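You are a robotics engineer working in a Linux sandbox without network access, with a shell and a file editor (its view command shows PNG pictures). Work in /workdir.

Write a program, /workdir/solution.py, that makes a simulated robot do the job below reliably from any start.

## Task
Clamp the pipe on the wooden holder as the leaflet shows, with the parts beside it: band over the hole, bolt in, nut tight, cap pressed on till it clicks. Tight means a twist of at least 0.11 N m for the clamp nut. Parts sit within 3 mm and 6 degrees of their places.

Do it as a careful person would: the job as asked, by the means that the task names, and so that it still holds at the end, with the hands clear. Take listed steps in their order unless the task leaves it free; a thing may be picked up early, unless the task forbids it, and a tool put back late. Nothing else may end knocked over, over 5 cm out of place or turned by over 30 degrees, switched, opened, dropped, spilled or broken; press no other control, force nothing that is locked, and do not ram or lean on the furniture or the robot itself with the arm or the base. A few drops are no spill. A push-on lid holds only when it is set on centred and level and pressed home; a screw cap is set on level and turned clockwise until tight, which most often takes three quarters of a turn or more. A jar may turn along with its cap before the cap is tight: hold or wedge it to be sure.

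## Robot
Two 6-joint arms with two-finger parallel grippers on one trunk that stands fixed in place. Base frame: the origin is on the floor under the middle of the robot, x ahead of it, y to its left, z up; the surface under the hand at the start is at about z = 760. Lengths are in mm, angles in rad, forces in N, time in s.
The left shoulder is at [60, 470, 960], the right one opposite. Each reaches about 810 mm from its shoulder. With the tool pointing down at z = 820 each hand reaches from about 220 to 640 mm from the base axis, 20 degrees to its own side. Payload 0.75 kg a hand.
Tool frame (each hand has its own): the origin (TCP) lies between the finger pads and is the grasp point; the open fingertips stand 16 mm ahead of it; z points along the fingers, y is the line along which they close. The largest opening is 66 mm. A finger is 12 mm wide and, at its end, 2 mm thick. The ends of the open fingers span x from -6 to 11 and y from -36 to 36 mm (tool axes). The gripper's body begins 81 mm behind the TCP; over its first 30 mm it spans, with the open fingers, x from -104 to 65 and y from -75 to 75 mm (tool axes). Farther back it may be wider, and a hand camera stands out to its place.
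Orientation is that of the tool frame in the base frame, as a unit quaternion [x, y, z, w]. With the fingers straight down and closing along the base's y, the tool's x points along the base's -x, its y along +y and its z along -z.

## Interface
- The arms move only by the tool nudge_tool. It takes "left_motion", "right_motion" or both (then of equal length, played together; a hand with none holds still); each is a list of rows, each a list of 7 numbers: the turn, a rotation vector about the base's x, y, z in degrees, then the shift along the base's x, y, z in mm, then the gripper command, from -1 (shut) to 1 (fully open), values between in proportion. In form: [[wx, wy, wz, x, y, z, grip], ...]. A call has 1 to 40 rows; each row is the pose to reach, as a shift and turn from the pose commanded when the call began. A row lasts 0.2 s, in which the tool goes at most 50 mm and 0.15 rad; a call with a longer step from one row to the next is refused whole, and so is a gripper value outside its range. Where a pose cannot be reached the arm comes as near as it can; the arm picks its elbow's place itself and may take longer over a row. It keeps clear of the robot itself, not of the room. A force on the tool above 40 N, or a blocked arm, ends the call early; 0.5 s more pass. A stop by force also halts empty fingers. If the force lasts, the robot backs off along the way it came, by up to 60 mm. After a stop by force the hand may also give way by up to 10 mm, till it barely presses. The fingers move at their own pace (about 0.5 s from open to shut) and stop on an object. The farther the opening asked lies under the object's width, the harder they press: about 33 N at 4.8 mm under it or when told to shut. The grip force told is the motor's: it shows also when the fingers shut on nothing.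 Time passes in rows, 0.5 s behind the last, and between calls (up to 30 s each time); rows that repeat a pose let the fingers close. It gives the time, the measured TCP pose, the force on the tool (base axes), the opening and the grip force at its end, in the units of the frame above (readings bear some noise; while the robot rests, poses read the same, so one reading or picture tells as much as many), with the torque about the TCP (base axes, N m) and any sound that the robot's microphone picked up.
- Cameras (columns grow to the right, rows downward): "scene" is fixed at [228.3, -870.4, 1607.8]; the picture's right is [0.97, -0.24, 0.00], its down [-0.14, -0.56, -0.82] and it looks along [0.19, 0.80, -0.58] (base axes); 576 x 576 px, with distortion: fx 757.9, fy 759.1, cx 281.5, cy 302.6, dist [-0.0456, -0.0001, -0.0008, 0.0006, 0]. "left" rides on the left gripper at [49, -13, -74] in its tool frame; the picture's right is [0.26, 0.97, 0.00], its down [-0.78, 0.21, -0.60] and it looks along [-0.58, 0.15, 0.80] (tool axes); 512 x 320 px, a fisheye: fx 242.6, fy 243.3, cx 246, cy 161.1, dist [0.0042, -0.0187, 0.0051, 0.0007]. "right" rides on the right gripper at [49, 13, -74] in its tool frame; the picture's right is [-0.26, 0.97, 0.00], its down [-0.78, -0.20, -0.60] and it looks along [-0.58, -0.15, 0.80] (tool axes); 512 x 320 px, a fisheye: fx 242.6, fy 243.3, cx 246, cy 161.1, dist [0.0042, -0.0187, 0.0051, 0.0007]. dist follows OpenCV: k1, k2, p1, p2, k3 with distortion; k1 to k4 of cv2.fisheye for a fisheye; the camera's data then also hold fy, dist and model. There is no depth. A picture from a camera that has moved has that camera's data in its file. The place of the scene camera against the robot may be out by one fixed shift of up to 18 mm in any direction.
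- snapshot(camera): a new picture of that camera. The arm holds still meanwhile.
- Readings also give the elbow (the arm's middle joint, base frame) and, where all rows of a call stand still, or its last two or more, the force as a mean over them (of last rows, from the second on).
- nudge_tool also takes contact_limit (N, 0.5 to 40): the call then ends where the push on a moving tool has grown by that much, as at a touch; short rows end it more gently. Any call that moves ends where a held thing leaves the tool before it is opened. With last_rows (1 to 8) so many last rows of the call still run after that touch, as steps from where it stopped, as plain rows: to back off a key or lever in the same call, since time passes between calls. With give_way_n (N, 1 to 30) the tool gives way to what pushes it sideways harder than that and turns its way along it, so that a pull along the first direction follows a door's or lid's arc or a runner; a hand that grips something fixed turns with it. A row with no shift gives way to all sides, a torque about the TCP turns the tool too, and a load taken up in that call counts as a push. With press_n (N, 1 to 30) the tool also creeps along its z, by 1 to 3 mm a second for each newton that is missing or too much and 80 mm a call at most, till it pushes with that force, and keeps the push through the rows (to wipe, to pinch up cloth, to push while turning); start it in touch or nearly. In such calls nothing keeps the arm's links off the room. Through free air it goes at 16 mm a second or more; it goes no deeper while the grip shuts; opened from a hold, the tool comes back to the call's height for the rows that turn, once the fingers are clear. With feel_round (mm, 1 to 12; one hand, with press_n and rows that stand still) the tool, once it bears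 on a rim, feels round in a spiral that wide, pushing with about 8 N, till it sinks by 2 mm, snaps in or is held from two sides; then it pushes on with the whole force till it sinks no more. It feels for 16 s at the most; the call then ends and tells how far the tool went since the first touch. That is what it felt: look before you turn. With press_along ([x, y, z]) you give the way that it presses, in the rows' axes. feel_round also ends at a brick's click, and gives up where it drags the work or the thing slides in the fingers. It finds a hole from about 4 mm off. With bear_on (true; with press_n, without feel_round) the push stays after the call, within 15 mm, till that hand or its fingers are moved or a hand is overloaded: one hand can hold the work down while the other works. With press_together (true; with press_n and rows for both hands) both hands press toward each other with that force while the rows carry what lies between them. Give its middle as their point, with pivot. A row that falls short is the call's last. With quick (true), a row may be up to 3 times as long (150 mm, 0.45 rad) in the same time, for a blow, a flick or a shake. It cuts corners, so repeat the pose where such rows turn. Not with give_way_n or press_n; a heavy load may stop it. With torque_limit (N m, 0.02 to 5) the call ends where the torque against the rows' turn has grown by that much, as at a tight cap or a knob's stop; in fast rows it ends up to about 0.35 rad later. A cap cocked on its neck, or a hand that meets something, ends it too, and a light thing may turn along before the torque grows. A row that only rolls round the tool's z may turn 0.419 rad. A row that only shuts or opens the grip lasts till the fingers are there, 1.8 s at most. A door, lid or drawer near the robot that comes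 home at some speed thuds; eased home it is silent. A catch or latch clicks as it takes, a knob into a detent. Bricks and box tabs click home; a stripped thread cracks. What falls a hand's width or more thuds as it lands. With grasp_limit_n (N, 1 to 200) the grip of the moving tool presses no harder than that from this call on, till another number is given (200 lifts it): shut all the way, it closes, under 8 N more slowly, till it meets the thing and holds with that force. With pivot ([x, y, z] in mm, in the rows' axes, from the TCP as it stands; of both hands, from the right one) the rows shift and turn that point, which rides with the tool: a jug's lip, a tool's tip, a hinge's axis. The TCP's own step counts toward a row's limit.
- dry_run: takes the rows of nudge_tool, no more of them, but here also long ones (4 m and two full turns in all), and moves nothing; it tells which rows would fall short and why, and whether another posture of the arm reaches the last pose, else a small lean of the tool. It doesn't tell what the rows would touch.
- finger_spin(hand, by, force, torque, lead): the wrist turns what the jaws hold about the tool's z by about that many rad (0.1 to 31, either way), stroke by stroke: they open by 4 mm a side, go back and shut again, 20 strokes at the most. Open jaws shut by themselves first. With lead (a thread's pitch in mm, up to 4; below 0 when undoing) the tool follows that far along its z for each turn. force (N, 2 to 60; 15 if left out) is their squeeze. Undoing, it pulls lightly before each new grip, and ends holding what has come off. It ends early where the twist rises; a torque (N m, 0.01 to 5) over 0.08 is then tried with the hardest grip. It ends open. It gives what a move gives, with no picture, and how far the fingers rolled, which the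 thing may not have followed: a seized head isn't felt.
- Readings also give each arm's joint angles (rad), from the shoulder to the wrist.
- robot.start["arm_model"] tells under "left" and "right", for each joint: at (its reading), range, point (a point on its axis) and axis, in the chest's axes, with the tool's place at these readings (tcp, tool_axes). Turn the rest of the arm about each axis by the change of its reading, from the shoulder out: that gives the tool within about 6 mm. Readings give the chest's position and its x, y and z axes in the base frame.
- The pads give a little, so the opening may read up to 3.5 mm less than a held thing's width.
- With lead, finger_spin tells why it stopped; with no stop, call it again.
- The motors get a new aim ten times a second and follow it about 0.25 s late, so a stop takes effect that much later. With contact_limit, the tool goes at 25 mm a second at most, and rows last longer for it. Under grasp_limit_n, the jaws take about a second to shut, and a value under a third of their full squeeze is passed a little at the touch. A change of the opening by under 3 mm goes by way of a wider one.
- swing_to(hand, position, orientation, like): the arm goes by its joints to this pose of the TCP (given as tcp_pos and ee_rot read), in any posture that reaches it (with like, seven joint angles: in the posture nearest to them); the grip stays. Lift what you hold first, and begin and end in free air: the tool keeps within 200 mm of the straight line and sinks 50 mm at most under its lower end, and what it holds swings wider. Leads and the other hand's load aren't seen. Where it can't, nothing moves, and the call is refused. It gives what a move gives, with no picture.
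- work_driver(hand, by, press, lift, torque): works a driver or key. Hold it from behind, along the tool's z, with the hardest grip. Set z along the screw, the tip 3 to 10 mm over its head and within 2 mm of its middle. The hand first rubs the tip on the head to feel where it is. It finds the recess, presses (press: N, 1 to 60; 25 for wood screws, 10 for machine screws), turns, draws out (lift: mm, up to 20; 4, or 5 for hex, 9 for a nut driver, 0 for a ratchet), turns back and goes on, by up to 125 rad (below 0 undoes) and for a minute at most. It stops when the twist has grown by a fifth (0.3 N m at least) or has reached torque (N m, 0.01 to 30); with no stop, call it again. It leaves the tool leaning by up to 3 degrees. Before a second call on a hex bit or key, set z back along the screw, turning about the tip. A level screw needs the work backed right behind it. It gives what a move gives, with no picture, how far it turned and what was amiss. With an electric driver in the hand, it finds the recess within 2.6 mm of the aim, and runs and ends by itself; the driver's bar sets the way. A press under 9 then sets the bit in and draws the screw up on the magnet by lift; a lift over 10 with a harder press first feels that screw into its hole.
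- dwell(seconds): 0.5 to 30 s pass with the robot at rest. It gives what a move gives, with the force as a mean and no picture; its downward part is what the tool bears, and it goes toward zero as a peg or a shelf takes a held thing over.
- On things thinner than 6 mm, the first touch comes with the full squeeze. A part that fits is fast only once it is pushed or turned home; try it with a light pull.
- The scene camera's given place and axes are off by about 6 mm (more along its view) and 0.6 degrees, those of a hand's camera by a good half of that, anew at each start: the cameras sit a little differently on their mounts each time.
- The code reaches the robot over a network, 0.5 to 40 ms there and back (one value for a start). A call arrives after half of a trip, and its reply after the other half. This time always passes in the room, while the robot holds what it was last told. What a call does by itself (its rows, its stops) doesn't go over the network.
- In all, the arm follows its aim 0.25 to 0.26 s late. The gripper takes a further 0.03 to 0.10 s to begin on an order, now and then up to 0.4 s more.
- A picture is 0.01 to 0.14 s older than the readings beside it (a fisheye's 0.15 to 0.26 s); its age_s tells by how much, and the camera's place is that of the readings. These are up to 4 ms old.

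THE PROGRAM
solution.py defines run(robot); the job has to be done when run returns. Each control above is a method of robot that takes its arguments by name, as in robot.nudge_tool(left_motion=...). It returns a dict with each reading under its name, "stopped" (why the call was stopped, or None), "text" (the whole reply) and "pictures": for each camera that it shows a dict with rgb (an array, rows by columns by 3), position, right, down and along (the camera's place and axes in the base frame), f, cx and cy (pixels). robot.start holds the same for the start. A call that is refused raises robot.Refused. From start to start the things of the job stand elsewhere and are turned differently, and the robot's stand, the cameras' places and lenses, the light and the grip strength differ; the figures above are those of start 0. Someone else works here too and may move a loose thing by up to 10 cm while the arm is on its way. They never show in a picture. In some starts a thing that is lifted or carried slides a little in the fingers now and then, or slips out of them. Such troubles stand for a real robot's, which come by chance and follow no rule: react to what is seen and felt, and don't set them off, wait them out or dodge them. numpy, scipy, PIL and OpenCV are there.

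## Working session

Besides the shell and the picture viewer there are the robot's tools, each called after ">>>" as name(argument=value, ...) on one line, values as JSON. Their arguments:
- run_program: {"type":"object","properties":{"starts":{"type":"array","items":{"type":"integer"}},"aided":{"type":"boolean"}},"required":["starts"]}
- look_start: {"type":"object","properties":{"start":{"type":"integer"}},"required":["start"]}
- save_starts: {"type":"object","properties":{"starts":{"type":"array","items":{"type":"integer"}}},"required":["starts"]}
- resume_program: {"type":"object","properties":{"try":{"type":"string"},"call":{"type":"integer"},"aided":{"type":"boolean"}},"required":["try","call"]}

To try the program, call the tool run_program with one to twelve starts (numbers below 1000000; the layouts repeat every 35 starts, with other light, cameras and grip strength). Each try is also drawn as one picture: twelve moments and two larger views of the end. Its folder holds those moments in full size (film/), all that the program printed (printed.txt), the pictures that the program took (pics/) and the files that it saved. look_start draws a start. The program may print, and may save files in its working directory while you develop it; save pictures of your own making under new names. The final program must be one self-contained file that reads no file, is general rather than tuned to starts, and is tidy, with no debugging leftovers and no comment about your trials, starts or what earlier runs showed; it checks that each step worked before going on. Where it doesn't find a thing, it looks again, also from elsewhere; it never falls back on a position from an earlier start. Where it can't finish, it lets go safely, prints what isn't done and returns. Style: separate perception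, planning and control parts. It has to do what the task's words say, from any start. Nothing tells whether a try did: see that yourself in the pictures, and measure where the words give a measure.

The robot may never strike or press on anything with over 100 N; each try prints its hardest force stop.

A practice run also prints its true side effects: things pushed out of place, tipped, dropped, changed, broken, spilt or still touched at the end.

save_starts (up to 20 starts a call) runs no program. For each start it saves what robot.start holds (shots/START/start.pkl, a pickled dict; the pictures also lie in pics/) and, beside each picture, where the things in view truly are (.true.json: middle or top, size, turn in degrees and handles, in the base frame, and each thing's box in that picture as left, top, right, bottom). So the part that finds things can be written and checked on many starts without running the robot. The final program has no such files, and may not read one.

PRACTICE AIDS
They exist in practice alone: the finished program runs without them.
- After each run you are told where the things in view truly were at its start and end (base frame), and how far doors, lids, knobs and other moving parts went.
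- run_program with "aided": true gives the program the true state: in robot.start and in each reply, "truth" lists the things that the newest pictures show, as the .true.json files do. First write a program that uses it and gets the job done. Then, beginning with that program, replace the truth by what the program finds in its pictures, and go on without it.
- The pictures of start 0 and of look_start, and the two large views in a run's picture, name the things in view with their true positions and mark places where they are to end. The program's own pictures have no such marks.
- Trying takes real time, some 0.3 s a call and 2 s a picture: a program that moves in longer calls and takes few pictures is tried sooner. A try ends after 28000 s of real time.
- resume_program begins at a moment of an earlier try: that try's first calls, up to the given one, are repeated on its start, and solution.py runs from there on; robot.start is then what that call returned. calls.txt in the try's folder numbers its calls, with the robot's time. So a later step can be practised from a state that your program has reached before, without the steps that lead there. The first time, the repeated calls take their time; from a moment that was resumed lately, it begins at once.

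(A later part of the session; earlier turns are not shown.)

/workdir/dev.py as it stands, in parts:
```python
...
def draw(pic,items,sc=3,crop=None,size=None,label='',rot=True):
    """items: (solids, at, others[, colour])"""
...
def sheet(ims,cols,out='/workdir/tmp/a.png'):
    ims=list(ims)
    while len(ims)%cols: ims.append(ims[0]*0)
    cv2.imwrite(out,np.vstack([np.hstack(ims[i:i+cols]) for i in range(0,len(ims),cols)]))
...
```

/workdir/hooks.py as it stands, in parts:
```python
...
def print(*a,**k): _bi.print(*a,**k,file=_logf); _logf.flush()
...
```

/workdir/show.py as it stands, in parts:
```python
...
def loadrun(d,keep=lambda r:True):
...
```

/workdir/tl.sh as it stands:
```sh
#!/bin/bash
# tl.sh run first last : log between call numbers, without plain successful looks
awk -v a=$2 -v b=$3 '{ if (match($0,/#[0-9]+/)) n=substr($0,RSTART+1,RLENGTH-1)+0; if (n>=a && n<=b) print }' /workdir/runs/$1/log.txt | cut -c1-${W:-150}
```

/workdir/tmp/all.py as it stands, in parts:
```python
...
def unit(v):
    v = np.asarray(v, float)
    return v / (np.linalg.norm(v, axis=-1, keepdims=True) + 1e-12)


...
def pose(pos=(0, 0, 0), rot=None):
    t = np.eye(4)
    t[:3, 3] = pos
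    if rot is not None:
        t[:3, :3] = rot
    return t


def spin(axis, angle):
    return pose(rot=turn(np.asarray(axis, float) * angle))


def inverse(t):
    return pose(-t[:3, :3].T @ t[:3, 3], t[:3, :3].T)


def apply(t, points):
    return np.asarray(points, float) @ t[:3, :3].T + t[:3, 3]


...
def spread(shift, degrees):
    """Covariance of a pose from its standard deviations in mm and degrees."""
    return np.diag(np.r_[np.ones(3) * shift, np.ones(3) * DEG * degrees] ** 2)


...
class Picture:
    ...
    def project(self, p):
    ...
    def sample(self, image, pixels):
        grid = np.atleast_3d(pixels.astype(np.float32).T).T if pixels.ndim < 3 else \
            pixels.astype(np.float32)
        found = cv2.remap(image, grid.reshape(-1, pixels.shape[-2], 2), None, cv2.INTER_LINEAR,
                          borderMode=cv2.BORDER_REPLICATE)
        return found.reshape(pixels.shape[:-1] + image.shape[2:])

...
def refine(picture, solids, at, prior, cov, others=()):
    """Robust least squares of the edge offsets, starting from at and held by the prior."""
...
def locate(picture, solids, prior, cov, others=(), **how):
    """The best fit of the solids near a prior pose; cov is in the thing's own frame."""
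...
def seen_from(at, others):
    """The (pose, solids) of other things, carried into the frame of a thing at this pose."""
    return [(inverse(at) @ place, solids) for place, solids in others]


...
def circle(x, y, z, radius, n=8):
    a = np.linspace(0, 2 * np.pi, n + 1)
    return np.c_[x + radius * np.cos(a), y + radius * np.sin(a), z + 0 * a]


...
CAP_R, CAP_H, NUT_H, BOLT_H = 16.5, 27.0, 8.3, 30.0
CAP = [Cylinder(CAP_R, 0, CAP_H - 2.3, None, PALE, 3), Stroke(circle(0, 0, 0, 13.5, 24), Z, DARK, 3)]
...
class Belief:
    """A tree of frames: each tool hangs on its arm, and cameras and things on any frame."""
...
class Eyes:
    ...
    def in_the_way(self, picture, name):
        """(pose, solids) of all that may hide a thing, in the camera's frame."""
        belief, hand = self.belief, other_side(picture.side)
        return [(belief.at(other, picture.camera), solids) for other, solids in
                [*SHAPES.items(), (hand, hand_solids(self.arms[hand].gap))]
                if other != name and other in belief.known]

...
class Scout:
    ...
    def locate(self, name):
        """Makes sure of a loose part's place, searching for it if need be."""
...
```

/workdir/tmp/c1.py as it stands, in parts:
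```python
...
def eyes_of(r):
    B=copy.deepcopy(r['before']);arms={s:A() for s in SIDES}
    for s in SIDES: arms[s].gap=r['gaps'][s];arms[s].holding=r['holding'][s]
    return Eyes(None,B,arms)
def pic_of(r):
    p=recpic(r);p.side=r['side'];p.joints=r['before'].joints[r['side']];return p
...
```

```bash
cd /workdir && sed -n '/^class Cylinder/,/^class Picture/p' src/b_fit.py; sed -n '1,172p' src/c_models.py | grep -v "^$" | sed -n '28,170p'
```

```text
class Cylinder:
    """A round solid along the z of a pose; rims tells which of its two ends show as edges."""

    def __init__(self, radius, z0, z1, at=None, kind=PLAIN, step=4.0, weight=1.0,
                 rims=(True, True), sides=True):
        self.at = np.eye(4) if at is None else at
        self.radius, self.ends, self.rims, self.sides = radius, (z0, z1), rims, sides
        self.kind, self.step, self.weight = kind, step, weight

    def edges(self, eye):
        rot, r = self.at[:3, :3], self.radius
        e = apply(inverse(self.at), eye)
        towards, far = np.arctan2(e[1], e[0]), np.hypot(e[0], e[1])
        half = np.arccos(min(1.0, r / far))
        if self.sides and far > r:
            for a in (towards - half, towards + half):
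                out = np.array([np.cos(a), np.sin(a), 0])
                points, tangents = along_line(r * out + self.ends[0] * Z,
                                              r * out + self.ends[1] * Z, self.step)
                yield apply(self.at, points), tangents @ rot.T, \
                    np.tile(rot @ out, (len(points), 1)), self.kind, self.weight
        a = np.linspace(0, 2 * np.pi, max(12, int(2 * np.pi * r / self.step)), endpoint=False)
        out = np.c_[np.cos(a), np.sin(a), 0 * a]
        near = np.abs(wrap(a - towards)) < half
        for z, sign, shown in zip(self.ends, (-1, 1), self.rims):
            facing = sign * (e[2] - z) > 0
            groups = ((~near, True), (near, False)) if facing else ((near, True),)
            for chosen, outline in groups if shown else ():
                o = out[chosen]
                yield apply(self.at, r * o + z * Z), np.cross(Z, o) @ rot.T, \
                    unit(o + sign * Z) @ rot.T, self.kind if outline else PLAIN, \
                    self.weight * (1.0 if outline else 0.6)

    def hides(self, points, eye, margin):
        back = inverse(self.at)
        p = apply(back, points)
        d = apply(back, eye) - p
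        a = (d[:, :2] ** 2).sum(1) + 1e-9
        b = (p[:, :2] * d[:, :2]).sum(1)
        root = b * b - a * ((p[:, :2] ** 2).sum(1) - (self.radius + margin) ** 2)
        s = np.sqrt(np.maximum(root, 0))
        dz = np.where(np.abs(d[:, 2]) < 1e-9, 1e-9, d[:, 2])
        t0, t1 = (self.ends[0] - margin - p[:, 2]) / dz, (self.ends[1] + margin - p[:, 2]) / dz
        enter = np.maximum.reduce([(-b - s) / a, np.minimum(t0, t1), 0 * a])
        leave = np.minimum.reduce([(-b + s) / a, np.maximum(t0, t1), 1 + 0 * a])
        return (root > 0) & (enter < leave)


class Stroke:
    """Edges that hide nothing: lines through corners, with the inner side on their left."""

    def __init__(self, corners, normal, kind=PLAIN, step=2.0, weight=1.0):
        corners, self.normal = np.asarray(corners, float), np.asarray(normal, float)
        parts = [along_line(a, b, step) for a, b in zip(corners, corners[1:])]
        self.points, self.tangents = (np.vstack(p) for p in zip(*parts))
        self.kind, self.weight = kind, weight

    def edges(self, eye):
        yield self.points, self.tangents, np.cross(self.tangents, self.normal), \
            self.kind, self.weight

    def hides(self, points, eye, margin):
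        return np.zeros(len(points), bool)


class Edges:
    """The edge points of some solids that an eye sees; others are (pose, solids) in the way."""

    def __init__(self, solids, eye, others=()):
        found = [e for s in solids if s.weight for e in s.edges(eye) if len(e[0])]
        self.points, self.tangents, self.outward = (
            np.vstack([e[i] for e in found]) for i in range(3))
        self.kinds, self.weights = (
            np.concatenate([np.full(len(e[0]), e[i]) for e in found]) for i in (3, 4))
        hidden = np.zeros(len(self.points), bool)
        for solid in solids:
            hidden |= solid.hides(self.points, eye, -0.25)
        for at, things in others:
            back = inverse(at)
            points, other_eye = apply(back, self.points), apply(back, eye)
            for solid in things:
                hidden |= solid.hides(points, other_eye, -0.8)
        self.keep(~hidden)

    def keep(self, chosen):
        for name in ('points', 'tangents', 'outward', 'kinds', 'weights'):
            setattr(self, name, getattr(self, name)[chosen])


class Picture:
            ((-104, 38), (-38, 38), (-235, -81))]
    return [Hull(corners) for corners in finger_pieces(gap)] + [box(*b, weight=0) for b in body]
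def mask_fingers(picture, mount, gap):
    """Marks the pixels that the fingers cover as unusable."""
    covered = np.zeros_like(picture.usable)
    for corners in finger_pieces(gap):
        points = np.vstack([(s * corners[:, None] + (1 - s) * corners).reshape(-1, 3)
                            for s in (0.25, 0.5)])
        pixels = picture.project(apply(inverse(mount), points))
        cv2.fillConvexPoly(covered, cv2.convexHull(np.round(pixels).astype(np.int32)), 1)
    disc = cv2.getStructuringElement(cv2.MORPH_ELLIPSE, (7, 7))
    picture.usable[cv2.dilate(covered, disc) > 0] = 0
# The holder's frame lies on the table under the hole: y runs along the pipe toward its fixed
# end, x away from the robot. The band's frame is the same, but lies on the pipe's axis.
TABLE_Z = 760.0
PIPE_Z, PIPE_END, BLOCK_Z, BOARD_Z = 50.0, -79.2, 37.0, 17.5
ALONG_Y = spin(X, -np.pi / 2)
ON_PIPE = pose((0, 0, PIPE_Z))
def circle(x, y, z, radius, n=8):
    a = np.linspace(0, 2 * np.pi, n + 1)
    return np.c_[x + radius * np.cos(a), y + radius * np.sin(a), z + 0 * a]
def mark_on_pipe(radius, n):
    points = circle(0, 0, 0, radius, n)
    points[:, 2] = PIPE_Z + np.sqrt(13.75 ** 2 - points[:, 0] ** 2)
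    return points
HOLDER = [
    Cylinder(13.6, PIPE_END, 70, ON_PIPE @ ALONG_Y, PALE, rims=(True, False)),
    Cylinder(13.6, 88, 120, ON_PIPE @ ALONG_Y, PALE, rims=(False, False)),
    Cylinder(13.6, 70, 150, ON_PIPE @ ALONG_Y, weight=0),
    box((-59.9, -20.8), (-28.1, 28.1), (BOARD_Z, BLOCK_Z), kind=PALE, step=3),
    box((-62.1, 35.4), (-110.3, 150), (0, BOARD_Z), step=7, weight=0.7),
    box((-28, 28), (70.2, 86.8), (BOARD_Z, 36.4), weight=0.7),
    box((-28, 28), (120.2, 136.8), (BOARD_Z, 36.4), weight=0.7),
    Stroke(mark_on_pipe(6.65, 16), Z, PLAIN, 3),
    Stroke(mark_on_pipe(1.75, 8), Z, DARK, 2),
    *(Stroke(circle(x, y, 18.2, 3.4), Z, PALE, 3) for x in (-53.2, 26.9) for y in (-101.4, 142)),
]
LUG_TIP, LUG_HALF, LUG_TOP, SLOT_END = -47.3, 14.6, 7.0, -27.8
BAND_Z, DROOP = 49.3, -5.4   # how the loose band hangs: its height, and its lugs' fall in degrees
def forked_lug(z0, z1, weight):
    style = dict(kind=PALE, step=2.5, weight=weight)
    prong = [(LUG_TIP, -LUG_HALF), (SLOT_END, -LUG_HALF), (SLOT_END, -5.2), (-43.2, -5.2),
             (LUG_TIP, -7.0)]
    return [Prism(prong, z0, z1, skip=(1,), **style),
            Prism([(x, -y) for x, y in prong[::-1]], z0, z1, skip=(2,), **style),
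            box((SLOT_END, -14.5), (-LUG_HALF, LUG_HALF), (z0, z1), skip=(1, 3), **style),
            box((SLOT_END, -27), (-5.2, 5.2), (z0, z1), skip=(0, 1, 2), **style)]
BAND = [Cylinder(15.4, -38, 38, ALONG_Y, PALE, 3), *forked_lug(4.9, LUG_TOP, 1.0),
        *forked_lug(-LUG_TOP, -4.9, 0.7)]
def hexagon(across):
    a = np.arange(6) * np.pi / 3
    return across / np.sqrt(3) * np.c_[np.cos(a), np.sin(a)]
# The small parts stand on the origins of their frames.
CAP_R, CAP_H, NUT_H, BOLT_H = 16.5, 27.0, 8.3, 30.0
CAP = [Cylinder(CAP_R, 0, CAP_H - 2.3, None, PALE, 3), Stroke(circle(0, 0, 0, 13.5, 24), Z, DARK, 3)]
NUT = [Prism(hexagon(14.3), 0, NUT_H, None, PALE, 2), *(Stroke(circle(0, 0, z, 4.8, 16), Z, DARK) for z in (0, NUT_H))]
BOLT = [Cylinder(10, 2.5, 5, None, PALE, 2.5, sides=False),
        box((-4.8, 4.8), (-4.8, 4.8), (5, 10), weight=0),
        Cylinder(4.7, 10, BOLT_H - 1, None, PALE, 2, rims=(False, False)),
        Stroke(circle(0, 0, BOLT_H, 3.8, 16), Z, PALE, 1.5)]
SOCKET = [Cylinder(9.5, 0, 63, None, PLAIN, 4, 0.6, rims=(True, False)),
          Stroke(circle(0, 0, 64, 9.3, 20), Z, PALE, 2.5)]
PAGE = pose((-72, 0, 2)) @ spin(Y, 30 * DEG) @ pose(rot=np.array([-Y, Z, -X]).T)
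LEAFLET = [Stroke(apply(PAGE, [(x, y, 0) for x, y in corners]), PAGE[:3, 2], kind, 12, weight)
           for corners, kind, weight in (
               ([(-151, 0), (151, 0), (151, 212), (-151, 212), (-151, 0)], PALE, 1.0),
               ([(-140, 88), (140, 88)], PLAIN, 0.5))]
LEAFLET.append(Hull([(x, y, z) for x, z in ((-70, 0), (76, 0), (35, 184)) for y in (-150, 150)]))
BOLT_X, BOLT_Z = SLOT_END - 6, BLOCK_Z + 1   # where the bolt stands when it is home in the slots
NUT_SEAT = PIPE_Z + LUG_TOP
THREAD_START = BOLT_Z + BOLT_H - 1.2         # the nut's height when it has just caught the thread
CAP_DEPTH = 18.6                             # how far the cap goes over the pipe
MOUTHS = {'band': pose(38 * Y), 'cap': spin(X, -np.pi / 2)}   # each with its y out of the part
def on_pipe(name, depth, rise=0.0, nose=0.0):
    """A part with its mouth so far over the pipe's end, raised, and tipped down."""
    return pose((0, PIPE_END + depth, PIPE_Z + rise)) @ spin(X, -nose * DEG) @ inverse(MOUTHS[name])
def depth_on_pipe(name, place):
    return (place @ MOUTHS[name])[1, 3] - PIPE_END
def is_on_pipe(name, place, depth):
    """Whether a part is in line with the pipe, and so far over its end."""
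    mouth = place @ MOUTHS[name]
    return depth_on_pipe(name, place) > depth and np.hypot(mouth[0, 3], mouth[2, 3] - PIPE_Z) < 6 \
        and mouth[1, 1] > np.cos(16 * DEG)
SHAPES = {'holder': HOLDER, 'leaflet': LEAFLET, 'band': BAND, 'bolt': BOLT, 'nut': NUT, 'cap': CAP,
          'socket': SOCKET}
LOOSE = ('band', 'cap', 'socket', 'bolt', 'nut')
# The ways in which each part rests on the table, the usual one first, each with the number of
# directions that it takes to try them all.
RESTS = {
    'band': [(pose((0, 0, 15.3)) @ spin(Y, -11 * DEG), 12)],
    'bolt': [(np.eye(4), 1), (pose((-12, 0, 10.6)) @ spin(Y, 101.4 * DEG), 12)],
    'nut': [(np.eye(4), 1), (pose((0, NUT_H / 2, 7.15)) @ spin(X, np.pi / 2), 12)],
    'cap': [(np.eye(4), 1), (pose((-CAP_H / 2, 0, CAP_R)) @ spin(Y, np.pi / 2), 12),
            (pose(CAP_H * Z) @ spin(Y, np.pi), 1)],
    'socket': [(np.eye(4), 1)],
}
def resting_poses(name, x, y, z=TABLE_Z, ways=slice(None)):
    return [pose((x, y, z)) @ spin(Z, 2 * np.pi * k / count) @ rest
            for rest, count in RESTS[name][ways] for k in range(count)]
def sliding(at, shift, degrees):
    """The covariance of a thing that rests on a level surface, in its own axes."""
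    return carried(pose(rot=at[:3, :3].T), spread((shift, shift, 0.2), np.array([0.25, 0.25, degrees])))
```

```bash
cd /workdir && cat > tmp/m1.py <<'EOF'
import sys,glob;sys.path.insert(0,'/workdir');sys.path.insert(0,'/workdir/tmp')
from c1 import *
FLIP=pose(CAP_H*Z)@spin(Y,np.pi)
def keep(x):
    B=Belief();B.__dict__.update(x['before'])
    if 'cap' not in B.known or 'cap' not in x['truth'] or 'cap' in B.mounted: return False
    at=B.at('cap',x['side']+' camera');eye=inverse(at)[:3,3]-13.5*Z
    return abs(B.at('cap')[2,2])<.5 and abs(unit(eye)[2])>.3 and np.linalg.norm(eye)<260 and B.parents['cap']!=x['side']
ims=[]
for run in sys.argv[1:]:
  R=loadrun('/workdir/runs/'+run,keep)
  for r in [r for r in R if 'cap' in r['fits'] and r['fits']['cap']['support']>.25][::2][:8]:
    B=r['after'];p=pic_of(r);E=eyes_of(r);E.belief=B
    at=B.at('cap',p.camera);eye=inverse(at)[:3,3]-13.5*Z;mouth=eye[2]<0
    if not mouth: at=at@FLIP
    f=refine(p,CAP[1:],at,at,spread(0.7,1),seen_from(at,E.in_the_way(p,'cap')))
    def light(P): px=p.project(apply(at,P));return np.median(p.sample(p.light,px[None]))
    ins=light(circle(0,0,0,8,16));rim=light(circle(0,0,0,15,16));sd=np.std(p.sample(p.light,p.project(apply(at,np.vstack([circle(0,0,0,k,16) for k in (5,10,14.8)])))[None]))
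    lab='%s#%d %s %.2f s%.2f n%d'%(run[1:3]+'/'+run[9:],r['no'],'M' if mouth else 'c',abs(unit(eye)[2]),f.support,f.count)
    print(lab,'in/rim %.2f sd %.3f'%(ins/rim,sd),'held' if 'cap' in r['holding'].values() else '',r['where'][-3:-1])
    ims.append(draw(p,[],2,p.project(at[:3,3]),(200,170),'%d %s %.2f'%(r['no'],'M' if mouth else 'c',f.support)))
sheet(ims,8)
EOF
./py tmp/m1.py 026_start39 026_start49 026_start44 026_start45 023_start11 023_start25 024_start22
```

```text
26/39#410 M 0.39 s0.39 n24 in/rim 0.91 sd 0.096  ['g', 'inspect']
26/39#418 M 0.43 s0.50 n24 in/rim 0.86 sd 0.068  ['g', 'pick']
26/39#434 c 0.92 s0.02 n24 in/rim 1.00 sd 0.016 held ['g', 'slip_on']
26/49#348 M 0.37 s0.30 n24 in/rim 0.93 sd 0.084  ['g', 'inspect']
26/49#356 M 0.45 s0.50 n24 in/rim 0.86 sd 0.065  ['g', 'pick']
26/49#369 c 0.92 s0.01 n24 in/rim 1.02 sd 0.017 held ['g', 'slip_on']
26/44#409 M 0.57 s0.47 n24 in/rim 0.61 sd 0.135 held ['g', 'slip_on']
26/44#415 M 0.63 s0.40 n6 in/rim 1.15 sd 0.100 held ['g', 'slip_on']
26/44#421 M 0.59 s0.45 n17 in/rim 0.76 sd 0.203 held ['g', 'slip_on']
26/44#428 M 0.61 s0.32 n18 in/rim 0.82 sd 0.184 held ['g', 'slip_on']
26/44#434 M 0.62 s0.55 n6 in/rim 1.08 sd 0.094 held ['g', 'slip_on']
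26/44#440 M 0.60 s0.40 n17 in/rim 0.83 sd 0.209 held ['g', 'slip_on']
26/44#489 M 0.57 s0.47 n24 in/rim 0.59 sd 0.164 held ['g', 'slip_on']
26/44#502 M 0.60 s0.00 n0 in/rim 1.12 sd 0.092 held ['g', 'slip_on']
26/45#453 M 0.59 s0.46 n24 in/rim 0.61 sd 0.169 held ['g', 'slip_on']
26/45#466 M 0.62 s0.20 n14 in/rim 1.08 sd 0.075 held ['g', 'slip_on']
23/11#343 c 0.41 s0.18 n24 in/rim 1.03 sd 0.068  ['g', 'inspect']
23/11#364 c 0.39 s0.07 n24 in/rim 1.06 sd 0.097 held ['g', 'slip_on']
23/11#372 c 0.40 s0.06 n24 in/rim 1.08 sd 0.079 held ['g', 'press_cap']
23/25#451 M 0.43 s0.26 n24 in/rim 0.87 sd 0.050  ['g', 'inspect']
23/25#459 M 0.44 s0.37 n24 in/rim 0.92 sd 0.042  ['g', 'pick']
24/22#822 M 0.61 s0.54 n24 in/rim 0.51 sd 0.171 held ['g', 'slip_on']
24/22#831 M 0.64 s0.26 n13 in/rim 1.08 sd 0.116 held ['g', 'slip_on']
```

View /workdir/tmp/a.png

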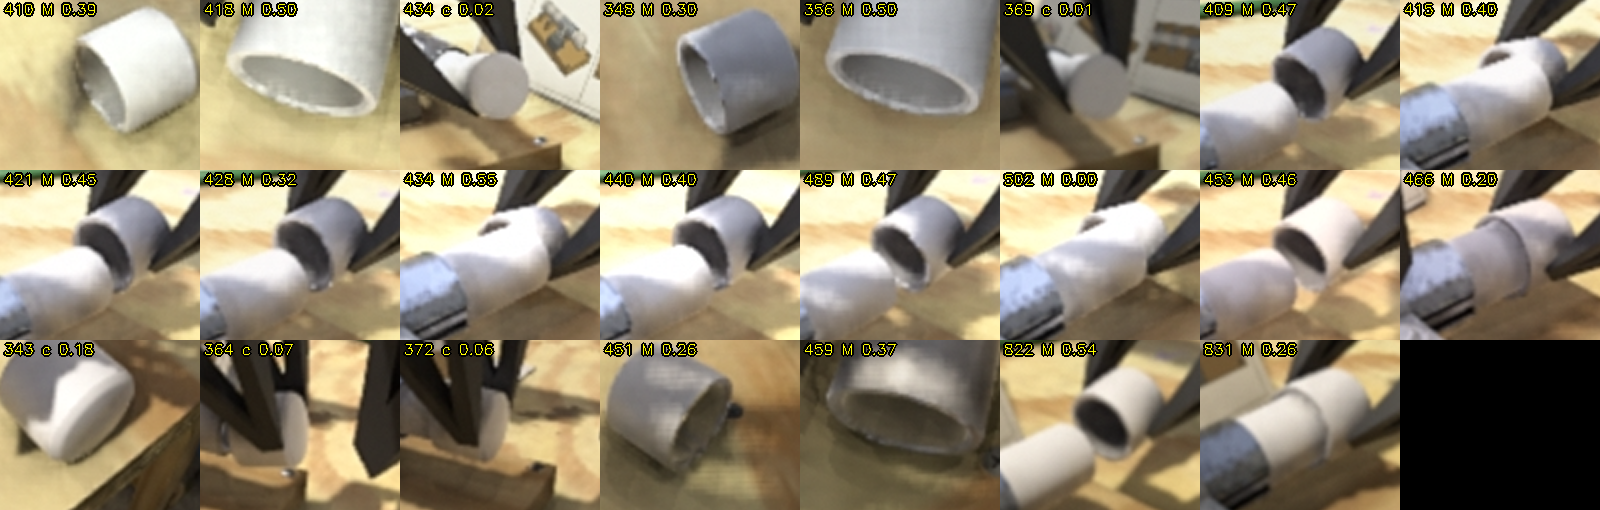

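```bash
cd /workdir && cat > tmp/m2.py <<'EOF'
import sys,glob;sys.path.insert(0,'/workdir');sys.path.insert(0,'/workdir/tmp')
from c1 import *
FLIP=pose(CAP_H*Z)@spin(Y,np.pi)
def keep(x):
    if 'inspect' not in x['where'] or 'fit_cap' not in x['where']: return False
    return True
o=[]
for run in sorted(glob.glob('/workdir/runs/02[2-6]_start*')):
  R=loadrun(run,keep)
  for r in [r for r in R if 'cap' in r['fits'] and r['fits']['cap']['support']>.22]:
    B=r['after'];p=pic_of(r);E=eyes_of(r);E.belief=B
    at=B.at('cap',p.camera);eye=inverse(at)[:3,3]-13.5*Z;mouth=eye[2]<0
    if not mouth: at=at@FLIP
    f=refine(p,CAP[1:],at,at,spread(0.7,1),seen_from(at,E.in_the_way(p,'cap')))
    t=r['truth'].get('cap',{})
    o.append('%s#%d %s%.1f s%.2f T%d'%(run[15:17]+'/'+run[23:],r['no'],'M' if mouth else 'c',abs(unit(eye)[2]),f.support,t.get('tilt',-1)))
print(' | '.join(o))
EOF
./py tmp/m2.py
```

```text
22/12#563 c0.8 s0.00 T0 | 22/25#491 c0.8 s0.21 T0 | 22/25#523 M0.5 s0.32 T90 | 22/34#312 c0.7 s0.00 T0 | 22/34#343 c0.4 s0.22 T90 | 22/5#528 c0.8 s0.03 T0 | 23/11#317 c0.8 s0.00 T0 | 23/11#343 c0.4 s0.18 T90 | 23/12#437 c0.8 s0.01 T0 | 23/25#416 c0.8 s0.21 T0 | 23/25#451 M0.4 s0.26 T90 | 23/5#471 c0.8 s0.04 T0 | 23/6#405 c0.8 s0.01 T0 | 24/1#380 c0.8 s0.00 T0 | 24/2#858 c0.7 s0.17 T0 | 24/2#880 c0.8 s0.21 T0 | 24/22#800 c0.8 s0.03 T0 | 24/7#534 c0.8 s0.14 T0 | 24/8#336 c0.7 s0.00 T0 | 25/13#420 c0.7 s0.03 T0 | 25/13#487 M0.5 s0.43 T90 | 25/13#527 M0.5 s0.44 T90 | 25/13#567 M0.5 s0.49 T90 | 25/13#605 c0.3 s0.39 T90 | 25/13#656 c0.3 s0.40 T90 | 25/13#702 M0.5 s0.49 T90 | 25/13#738 M0.5 s0.47 T90 | 25/13#778 M0.5 s0.45 T90 | 25/13#818 M0.5 s0.48 T90 | 25/13#865 c0.3 s0.37 T90 | 25/13#874 M0.4 s0.00 T90 | 25/13#884 M0.4 s0.00 T90 | 25/13#892 M0.4 s0.00 T90 | 25/13#900 M0.4 s0.00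 T90 | 25/13#939 c0.3 s0.29 T90 | 25/13#983 c0.3 s0.33 T90 | 25/13#1027 M0.5 s0.43 T90 | 25/13#1065 c0.3 s0.37 T90 | 25/13#1116 M0.5 s0.39 T90 | 25/17#421 c0.8 s0.04 T0 | 25/19#624 c0.8 s0.00 T0 | 25/19#684 M0.8 s0.50 T180 | 25/19#720 M0.4 s0.47 T88 | 25/29#405 c0.8 s0.13 T0 | 26/35#773 c0.8 s0.00 T0 | 26/35#1009 c0.8 s0.00 T0 | 26/35#1126 c0.3 s0.06 T0 | 26/35#1145 c0.8 s0.00 T0 | 26/39#375 c0.8 s0.00 T0 | 26/39#410 M0.4 s0.39 T90 | 26/44#389 c0.8 s0.00 T0 | 26/44#469 c0.8 s0.05 T0 | 26/44#533 c0.8 s0.04 T0 | 26/44#647 c0.0 s0.33 T90 | 26/44#746 c0.5 s0.14 T90 | 26/44#849 c0.5 s0.13 T90 | 26/44#939 c0.5 s0.11 T90 | 26/44#1040 c0.5 s0.15 T90 | 26/44#1128 c0.5 s0.13 T90 | 26/45#427 c0.8 s0.00 T0 | 26/49#323 c0.8 s0.00 T0 | 26/49#348 M0.4 s0.30 T90
```

```bash
cd /workdir && W=140 ./tl.sh 026_start44 640 800 | grep -E "cap|SLIP|Setback|plan" | head -40; RAW=1 SC=2 COLS=4 ./py show.py runs/026_start44 647,746,849,754,760,764,765,770,771 "cap:(0,0,13)"
```

```text
  #645 find cap 0.65 ('(-129 3 17)', 'T', '(-138 -4 17)') n7
INSPECT cap #645 t1889
  #647 l cap ok 0.43 n48 d2.2/4 (-129.7 4.3 17.0) t90 y-133 E(-0.7 -1.8 0.0) T t90 y136
  #647 plan cap ('left', 15, False)
PICK left cap #647 t1895
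  #650 l cap ok 0.52 n66 d2.0/0 (-129.2 3.8 17.0) t90 y46 E(-0.3 -2.3 0.1) T t90 y136
  #652 l cap ok 0.43 n65 d1.0/0 (-129.2 3.9 17.1) t90 y46 E(-0.2 -2.2 0.1) T t90 y136
  #655 l cap ok 0.48 n65 d0.6/0 (-129.1 3.8 17.1) t90 y46 E(-0.1 -2.3 0.2) T t90 y136
  #668 l cap ok 0.44 n40 d1.1/1 (-130.9 3.8 52.1) t90 y46 E(0.1 -3.3 0.1) T t91 y136 slip(0 1 1 0 -1 0)
SLIP_ON  #668 t1920
  #670 l cap ok 0.50 n39 d1.0/0 (0.6 -95.3 55.8) t76 y104 E(1.8 -2.7 2.1) T t104 y-164 slip(1 1 1 0 -0 0)
  #672 l cap ok 0.46 n40 d0.5/0 (0.5 -94.8 57.7) t76 y104 E(0.8 -2.2 2.9) T t104 y-163 slip(1 2 1 0 -0 0)
  #673 r cap ok 0.44 n55 d1.8/0 (0.3 -94.9 56.3) t76 y104 E(0.6 -2.3 1.6) T t104 y-163 slip(1 2 1 0 -0 0)
  #675 l cap ok 0.51 n39 d0.4/1 (-0.7 -88.5 55.0) t76 y104 E(0.6 -2.9 1.2) T t103 y-164 slip(0 2 0 0 0 0)
  #676 r cap ok 0.46 n55 d0.5/0 (-0.7 -88.6 54.5) t76 y104 E(0.6 -3.0 0.8) T t103 y-164 slip(0 2 0 0 1 0)
  #684 l cap ok 0.51 n39 d0.2/0 (-10.7 -82.7 55.4) t88 y104 E(1.3 -3.4 1.0) T t91 y-179 slip(0 2 1 0 1 0)
  #685 r cap ok 0.40 n58 d0.2/0 (-10.6 -82.7 55.4) t88 y104 E(1.5 -3.5 1.0) T t91 y-179 slip(0 2 1 0 1 0)
  #687 l cap ok 0.51 n39 d0.3/0 (-0.3 -89.9 55.5) t77 y105 E(1.1 -2.4 1.5) T t102 y-165 slip(0 2 0 0 1 0)
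  #688 r cap ok 0.43 n55 d0.8/0 (-0.4 -90.0 54.7) t77 y105 E(1.0 -2.5 0.8) T t102 y-165 slip(-0 2 0 0 1 0)
  #690 l cap ok 0.52 n38 d0.3/0 (-0.6 -88.2 56.1) t77 y105 E(1.8 -2.6 1.2) T t102 y-165 slip(-0 2 0 0 1 0)
  #691 r cap ok 0.42 n55 d0.3/0 (-0.6 -88.2 55.9) t77 y105 E(1.7 -2.6 1.0) T t102 y-165 slip(-0 2 0 0 1 0)
  #697 l cap ok 0.50 n39 d0.3/1 (-11.8 -82.5 55.9) t88 y104 E(1.3 -3.3 1.4) T t90 y179 slip(-0 2 0 0 2 0)
  #698 r cap ok 0.39 n58 d0.3/0 (-11.8 -82.6 55.7) t88 y104 E(1.2 -3.4 1.2) T t90 y179 slip(-1 2 0 0 2 0)
  #700 l cap ok 0.52 n38 d0.2/1 (1.0 -88.4 55.4) t77 y105 E(1.4 -2.8 1.6) T t102 y-165 slip(-1 2 0 1 1 0)
  #701 r cap ok 0.44 n55 d0.4/0 (1.0 -88.5 55.0) t77 y105 E(1.5 -2.9 1.2) T t102 y-165 slip(-1 2 0 1 2 0)
  #703 l cap ok 0.50 n38 d0.2/0 (-0.1 -87.1 55.6) t77 y105 E(1.4 -2.5 0.7) T t102 y-165 slip(-1 2 0 0 1 0)
  #704 r cap ok 0.41 n55 d0.2/0 (-0.0 -87.1 55.4) t77 y105 E(1.5 -2.6 0.5) T t102 y-165 slip(-1 2 0 1 2 0)
  #706 l cap ok 0.47 n41 d0.4/2 (-10.7 -82.8 54.4) t90 y104 E(1.4 -3.6 0.4) T t90 y179 slip(-1 2 1 0 -0 0)
  #707 r cap ok 0.42 n56 d0.4/0 (-10.6 -82.8 54.7) t90 y104 E(1.5 -3.6 0.8) T t90 y179 slip(-1 2 1 0 -0 0)
  #709 l cap ok 0.51 n41 d0.1/0 (-0.2 -89.5 54.7) t77 y105 E(1.1 -2.9 0.7) T t103 y-164 slip(-1 2 1 -0 -0 0)
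  #710 r cap ok 0.44 n54 d0.1/0 (-0.2 -89.5 54.7) t77 y104 E(1.0 -2.9 0.7) T t103 y-164 slip(-1 2 1 -0 -0 0)
  #712 l cap ok 0.51 n42 d0.1/0 (-1.6 -88.6 54.9) t77 y105 E(1.7 -3.0 0.9) T t103 y-164 slip(-1 2 1 -0 -1 0)
  #713 r cap ok 0.45 n54 d0.1/0 (-1.6 -88.6 54.8) t77 y104 E(1.7 -3.1 0.8) T t103 y-164 slip(-1 2 1 -0 -0 0)
  #722 l cap ok 0.52 n42 d0.1/0 (-11.2 -82.3 54.4) t88 y104 E(1.8 -3.1 -0.1) T t92 y-179 slip(-1 2 1 -0 -0 0)
  #723 r cap ok 0.38 n55 d0.3/0 (-11.1 -82.3 54.7) t88 y104 E(1.9 -3.1 0.2) T t92 y-179 slip(-1 2 1 -0 -0 0)
Setback: the cap did not go onto the pipe.
  #728 l cap ok 0.48 n41 d0.1/0 (-139.0 -7.5 40.0) t90 y-30 E(-1.5 0.8 1.0) T t90 y61 slip(-1 2 1 -0 -0 0)
TAKE_STOCK cap #737 t2117
INSPECT cap #744 t2136
  #746 l cap ok 0.52 n66 d1.5/1 (-140.1 -5.1 16.9) t90 y-29 E(-0.7 1.1 -0.1) T t90 y62
```

View /workdir/tmp/a.png

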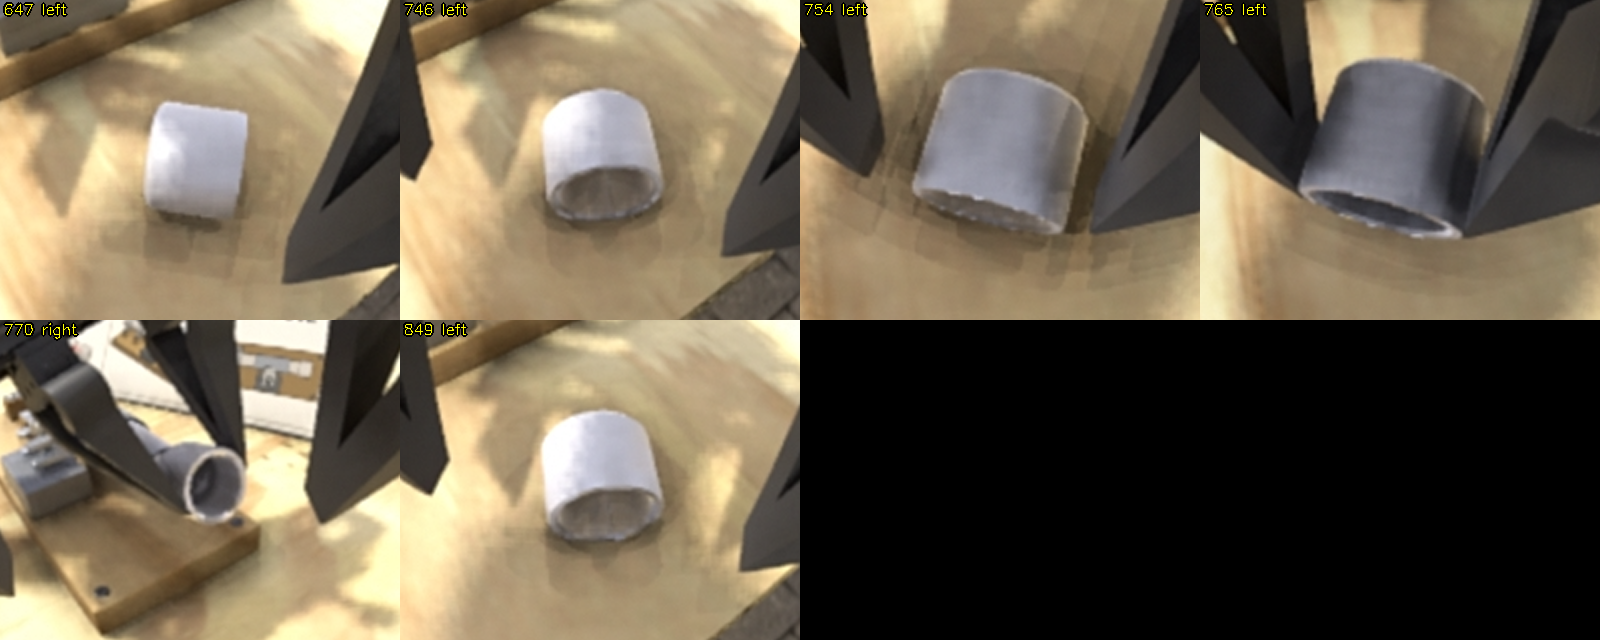

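```bash
cd /workdir && sed -i 's|^FLIP=.*|FLIP=pose((CAP_H-2.3)*Z)@spin(Y,np.pi)|; s|^    f=refine(p,CAP\[1:\],at,at,spread(0.7,1),\(.*\))$|    O=\1;at=locate(p,CAP,at,spread(1.5,3),O,tries=500,keep=2).at;f=refine(p,CAP[1:],at,at,spread(0.5,1),O)|' tmp/m2.py && sed -i "s|    t=r\['truth'\].get('cap',{})|    t=r['truth'].get('cap',{})\n    if t.get('tilt')==0 and f.support<.12: continue|" tmp/m2.py && ./py tmp/m2.py
```

```text
22/25#523 M0.5 s0.27 T90 | 22/34#343 c0.4 s0.19 T90 | 23/11#343 c0.4 s0.26 T90 | 23/25#451 M0.4 s0.24 T90 | 25/13#487 M0.5 s0.29 T90 | 25/13#527 M0.5 s0.22 T90 | 25/13#567 M0.5 s0.45 T90 | 25/13#605 c0.3 s0.36 T90 | 25/13#656 c0.3 s0.46 T90 | 25/13#702 M0.5 s0.43 T90 | 25/13#738 M0.5 s0.40 T90 | 25/13#778 M0.5 s0.16 T90 | 25/13#818 M0.5 s0.20 T90 | 25/13#865 c0.3 s0.31 T90 | 25/13#874 M0.4 s0.00 T90 | 25/13#884 M0.4 s0.00 T90 | 25/13#892 M0.4 s0.00 T90 | 25/13#900 M0.4 s0.00 T90 | 25/13#939 c0.3 s0.40 T90 | 25/13#983 c0.3 s0.39 T90 | 25/13#1027 M0.5 s0.31 T90 | 25/13#1065 c0.3 s0.45 T90 | 25/13#1116 M0.5 s0.34 T90 | 25/19#684 M0.8 s0.39 T180 | 25/19#720 M0.4 s0.45 T88 | 26/39#410 M0.4 s0.38 T90 | 26/44#647 c0.0 s0.16 T90 | 26/44#746 c0.5 s0.25 T90 | 26/44#849 c0.5 s0.25 T90 | 26/44#939 c0.5 s0.28 T90 | 26/44#1040 c0.5 s0.28 T90 | 26/44#1128 c0.5 s0.21 T90 | 26/49#348 M0.4 s0.29 T90
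```

```bash
cd /workdir && cat > tmp/m3.py <<'EOF'
import sys,glob;sys.path.insert(0,'/workdir');sys.path.insert(0,'/workdir/tmp')
from c1 import *
FLIP=pose((CAP_H-2.3)*Z)@spin(Y,np.pi)
for run,a,b in (('026_start44',645,780),('026_start44',380,412),('022_start25',520,560),('022_start34',340,375),('023_start11',340,368),('023_start25',450,480),('026_start39',408,436),('026_start49',345,371),('025_start19',680,750)):
  R=loadrun('/workdir/runs/'+run,lambda x:a<=x['no']<=b and 'fit_cap' in x['where']+['fit_cap']*('slip_on' in x['where']));o=[]
  for r in [r for r in R if 'cap' in r['fits'] and r['fits']['cap']['support']>.22]:
    B=r['after'];p=pic_of(r);E=eyes_of(r);E.belief=B
    at=B.at('cap',p.camera);eye=inverse(at)[:3,3]-12.3*Z;mouth=eye[2]<0
    if abs(unit(eye)[2])<.3: continue
    if not mouth: at=at@FLIP
    O=seen_from(at,E.in_the_way(p,'cap'));f=locate(p,CAP[1:],at,spread(0.7,1),O,tries=200,keep=1)
    def light(P): return np.median(p.sample(p.light,p.project(apply(at,P))[None]))
    if f.count<16: continue
    o.append('%s%.1f %.2f/%.2f'%('M' if mouth else 'c',abs(unit(eye)[2]),f.support,light(circle(0,0,0,9,16))/light(circle(0,0,0,15,16))))
  print(run,a,' | '.join(o[:11]))
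EOF
./py tmp/m3.py
```

```text
026_start44 645 c0.8 0.56/0.66 | c0.8 0.65/0.66 | c0.8 0.59/0.68 | c0.8 0.64/0.65 | c0.8 0.60/0.66 | c0.8 0.56/0.66 | c0.8 0.61/0.68 | c0.8 0.61/0.66 | c0.7 0.59/0.71 | c0.8 0.62/0.68 | c0.8 0.69/0.66
026_start44 380 c0.8 0.00/1.00 | c0.7 0.10/1.01 | c0.5 0.18/0.99 | c0.4 0.11/1.04 | c0.4 0.06/1.06 | c0.4 0.23/0.97 | c0.4 0.17/1.00 | M0.6 0.47/0.62 | c0.4 0.17/0.99 | M0.6 0.46/0.60
022_start25 520 M0.5 0.32/0.88 | M0.3 0.32/0.90 | M0.4 0.27/0.92 | M0.4 0.61/0.65 | M0.4 0.50/0.60 | M0.4 0.51/0.57 | c0.8 0.05/1.01 | M0.4 0.45/0.59 | c0.8 0.02/1.01 | c0.8 0.02/1.01 | M0.4 0.49/0.60
022_start34 340 c0.4 0.21/1.02 | c0.3 0.21/0.98 | c0.3 0.16/0.99 | c0.3 0.08/1.00 | c0.4 0.07/1.00 | c0.4 0.07/1.05 | c0.4 0.06/1.02 | c0.4 0.04/1.04
023_start11 340 c0.4 0.23/0.99 | c0.3 0.26/0.98 | c0.3 0.00/1.03 | c0.4 0.00/1.04 | c0.4 0.05/1.06 | c0.4 0.00/1.07 | c0.4 0.07/1.05 | c0.4 0.01/1.07
023_start25 450 M0.4 0.27/0.88 | M0.4 0.28/0.86 | M0.4 0.37/0.91 | M0.5 0.59/0.63 | M0.5 0.57/0.63 | M0.5 0.33/0.64 | c0.8 0.04/1.01 | M0.5 0.48/0.59 | c0.8 0.01/1.01
026_start39 408 M0.4 0.39/0.91 | M0.4 0.48/0.87 | M0.4 0.50/0.86 | M0.5 0.55/0.81 | M0.5 0.44/0.93 | M0.5 0.39/0.94 | c0.9 0.00/1.01 | M0.5 0.34/0.85 | c0.9 0.00/1.00
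026_start49 345 M0.4 0.31/0.93 | M0.4 0.50/0.83 | M0.4 0.50/0.86 | M0.5 0.56/0.78 | M0.5 0.34/0.90 | M0.5 0.28/0.92 | c0.9 0.02/1.00 | M0.5 0.37/0.71 | c0.9 0.01/1.01
025_start19 680 M0.8 0.50/0.70 | M1.0 0.43/0.65 | M1.0 0.45/0.61 | M1.0 0.45/0.62 | M1.0 0.41/0.58 | M1.0 0.37/0.76 | M0.4 0.46/0.72 | c0.3 0.18/1.02 | c0.3 0.17/1.03 | c0.3 0.20/1.05 | M0.6 0.53/0.56
```

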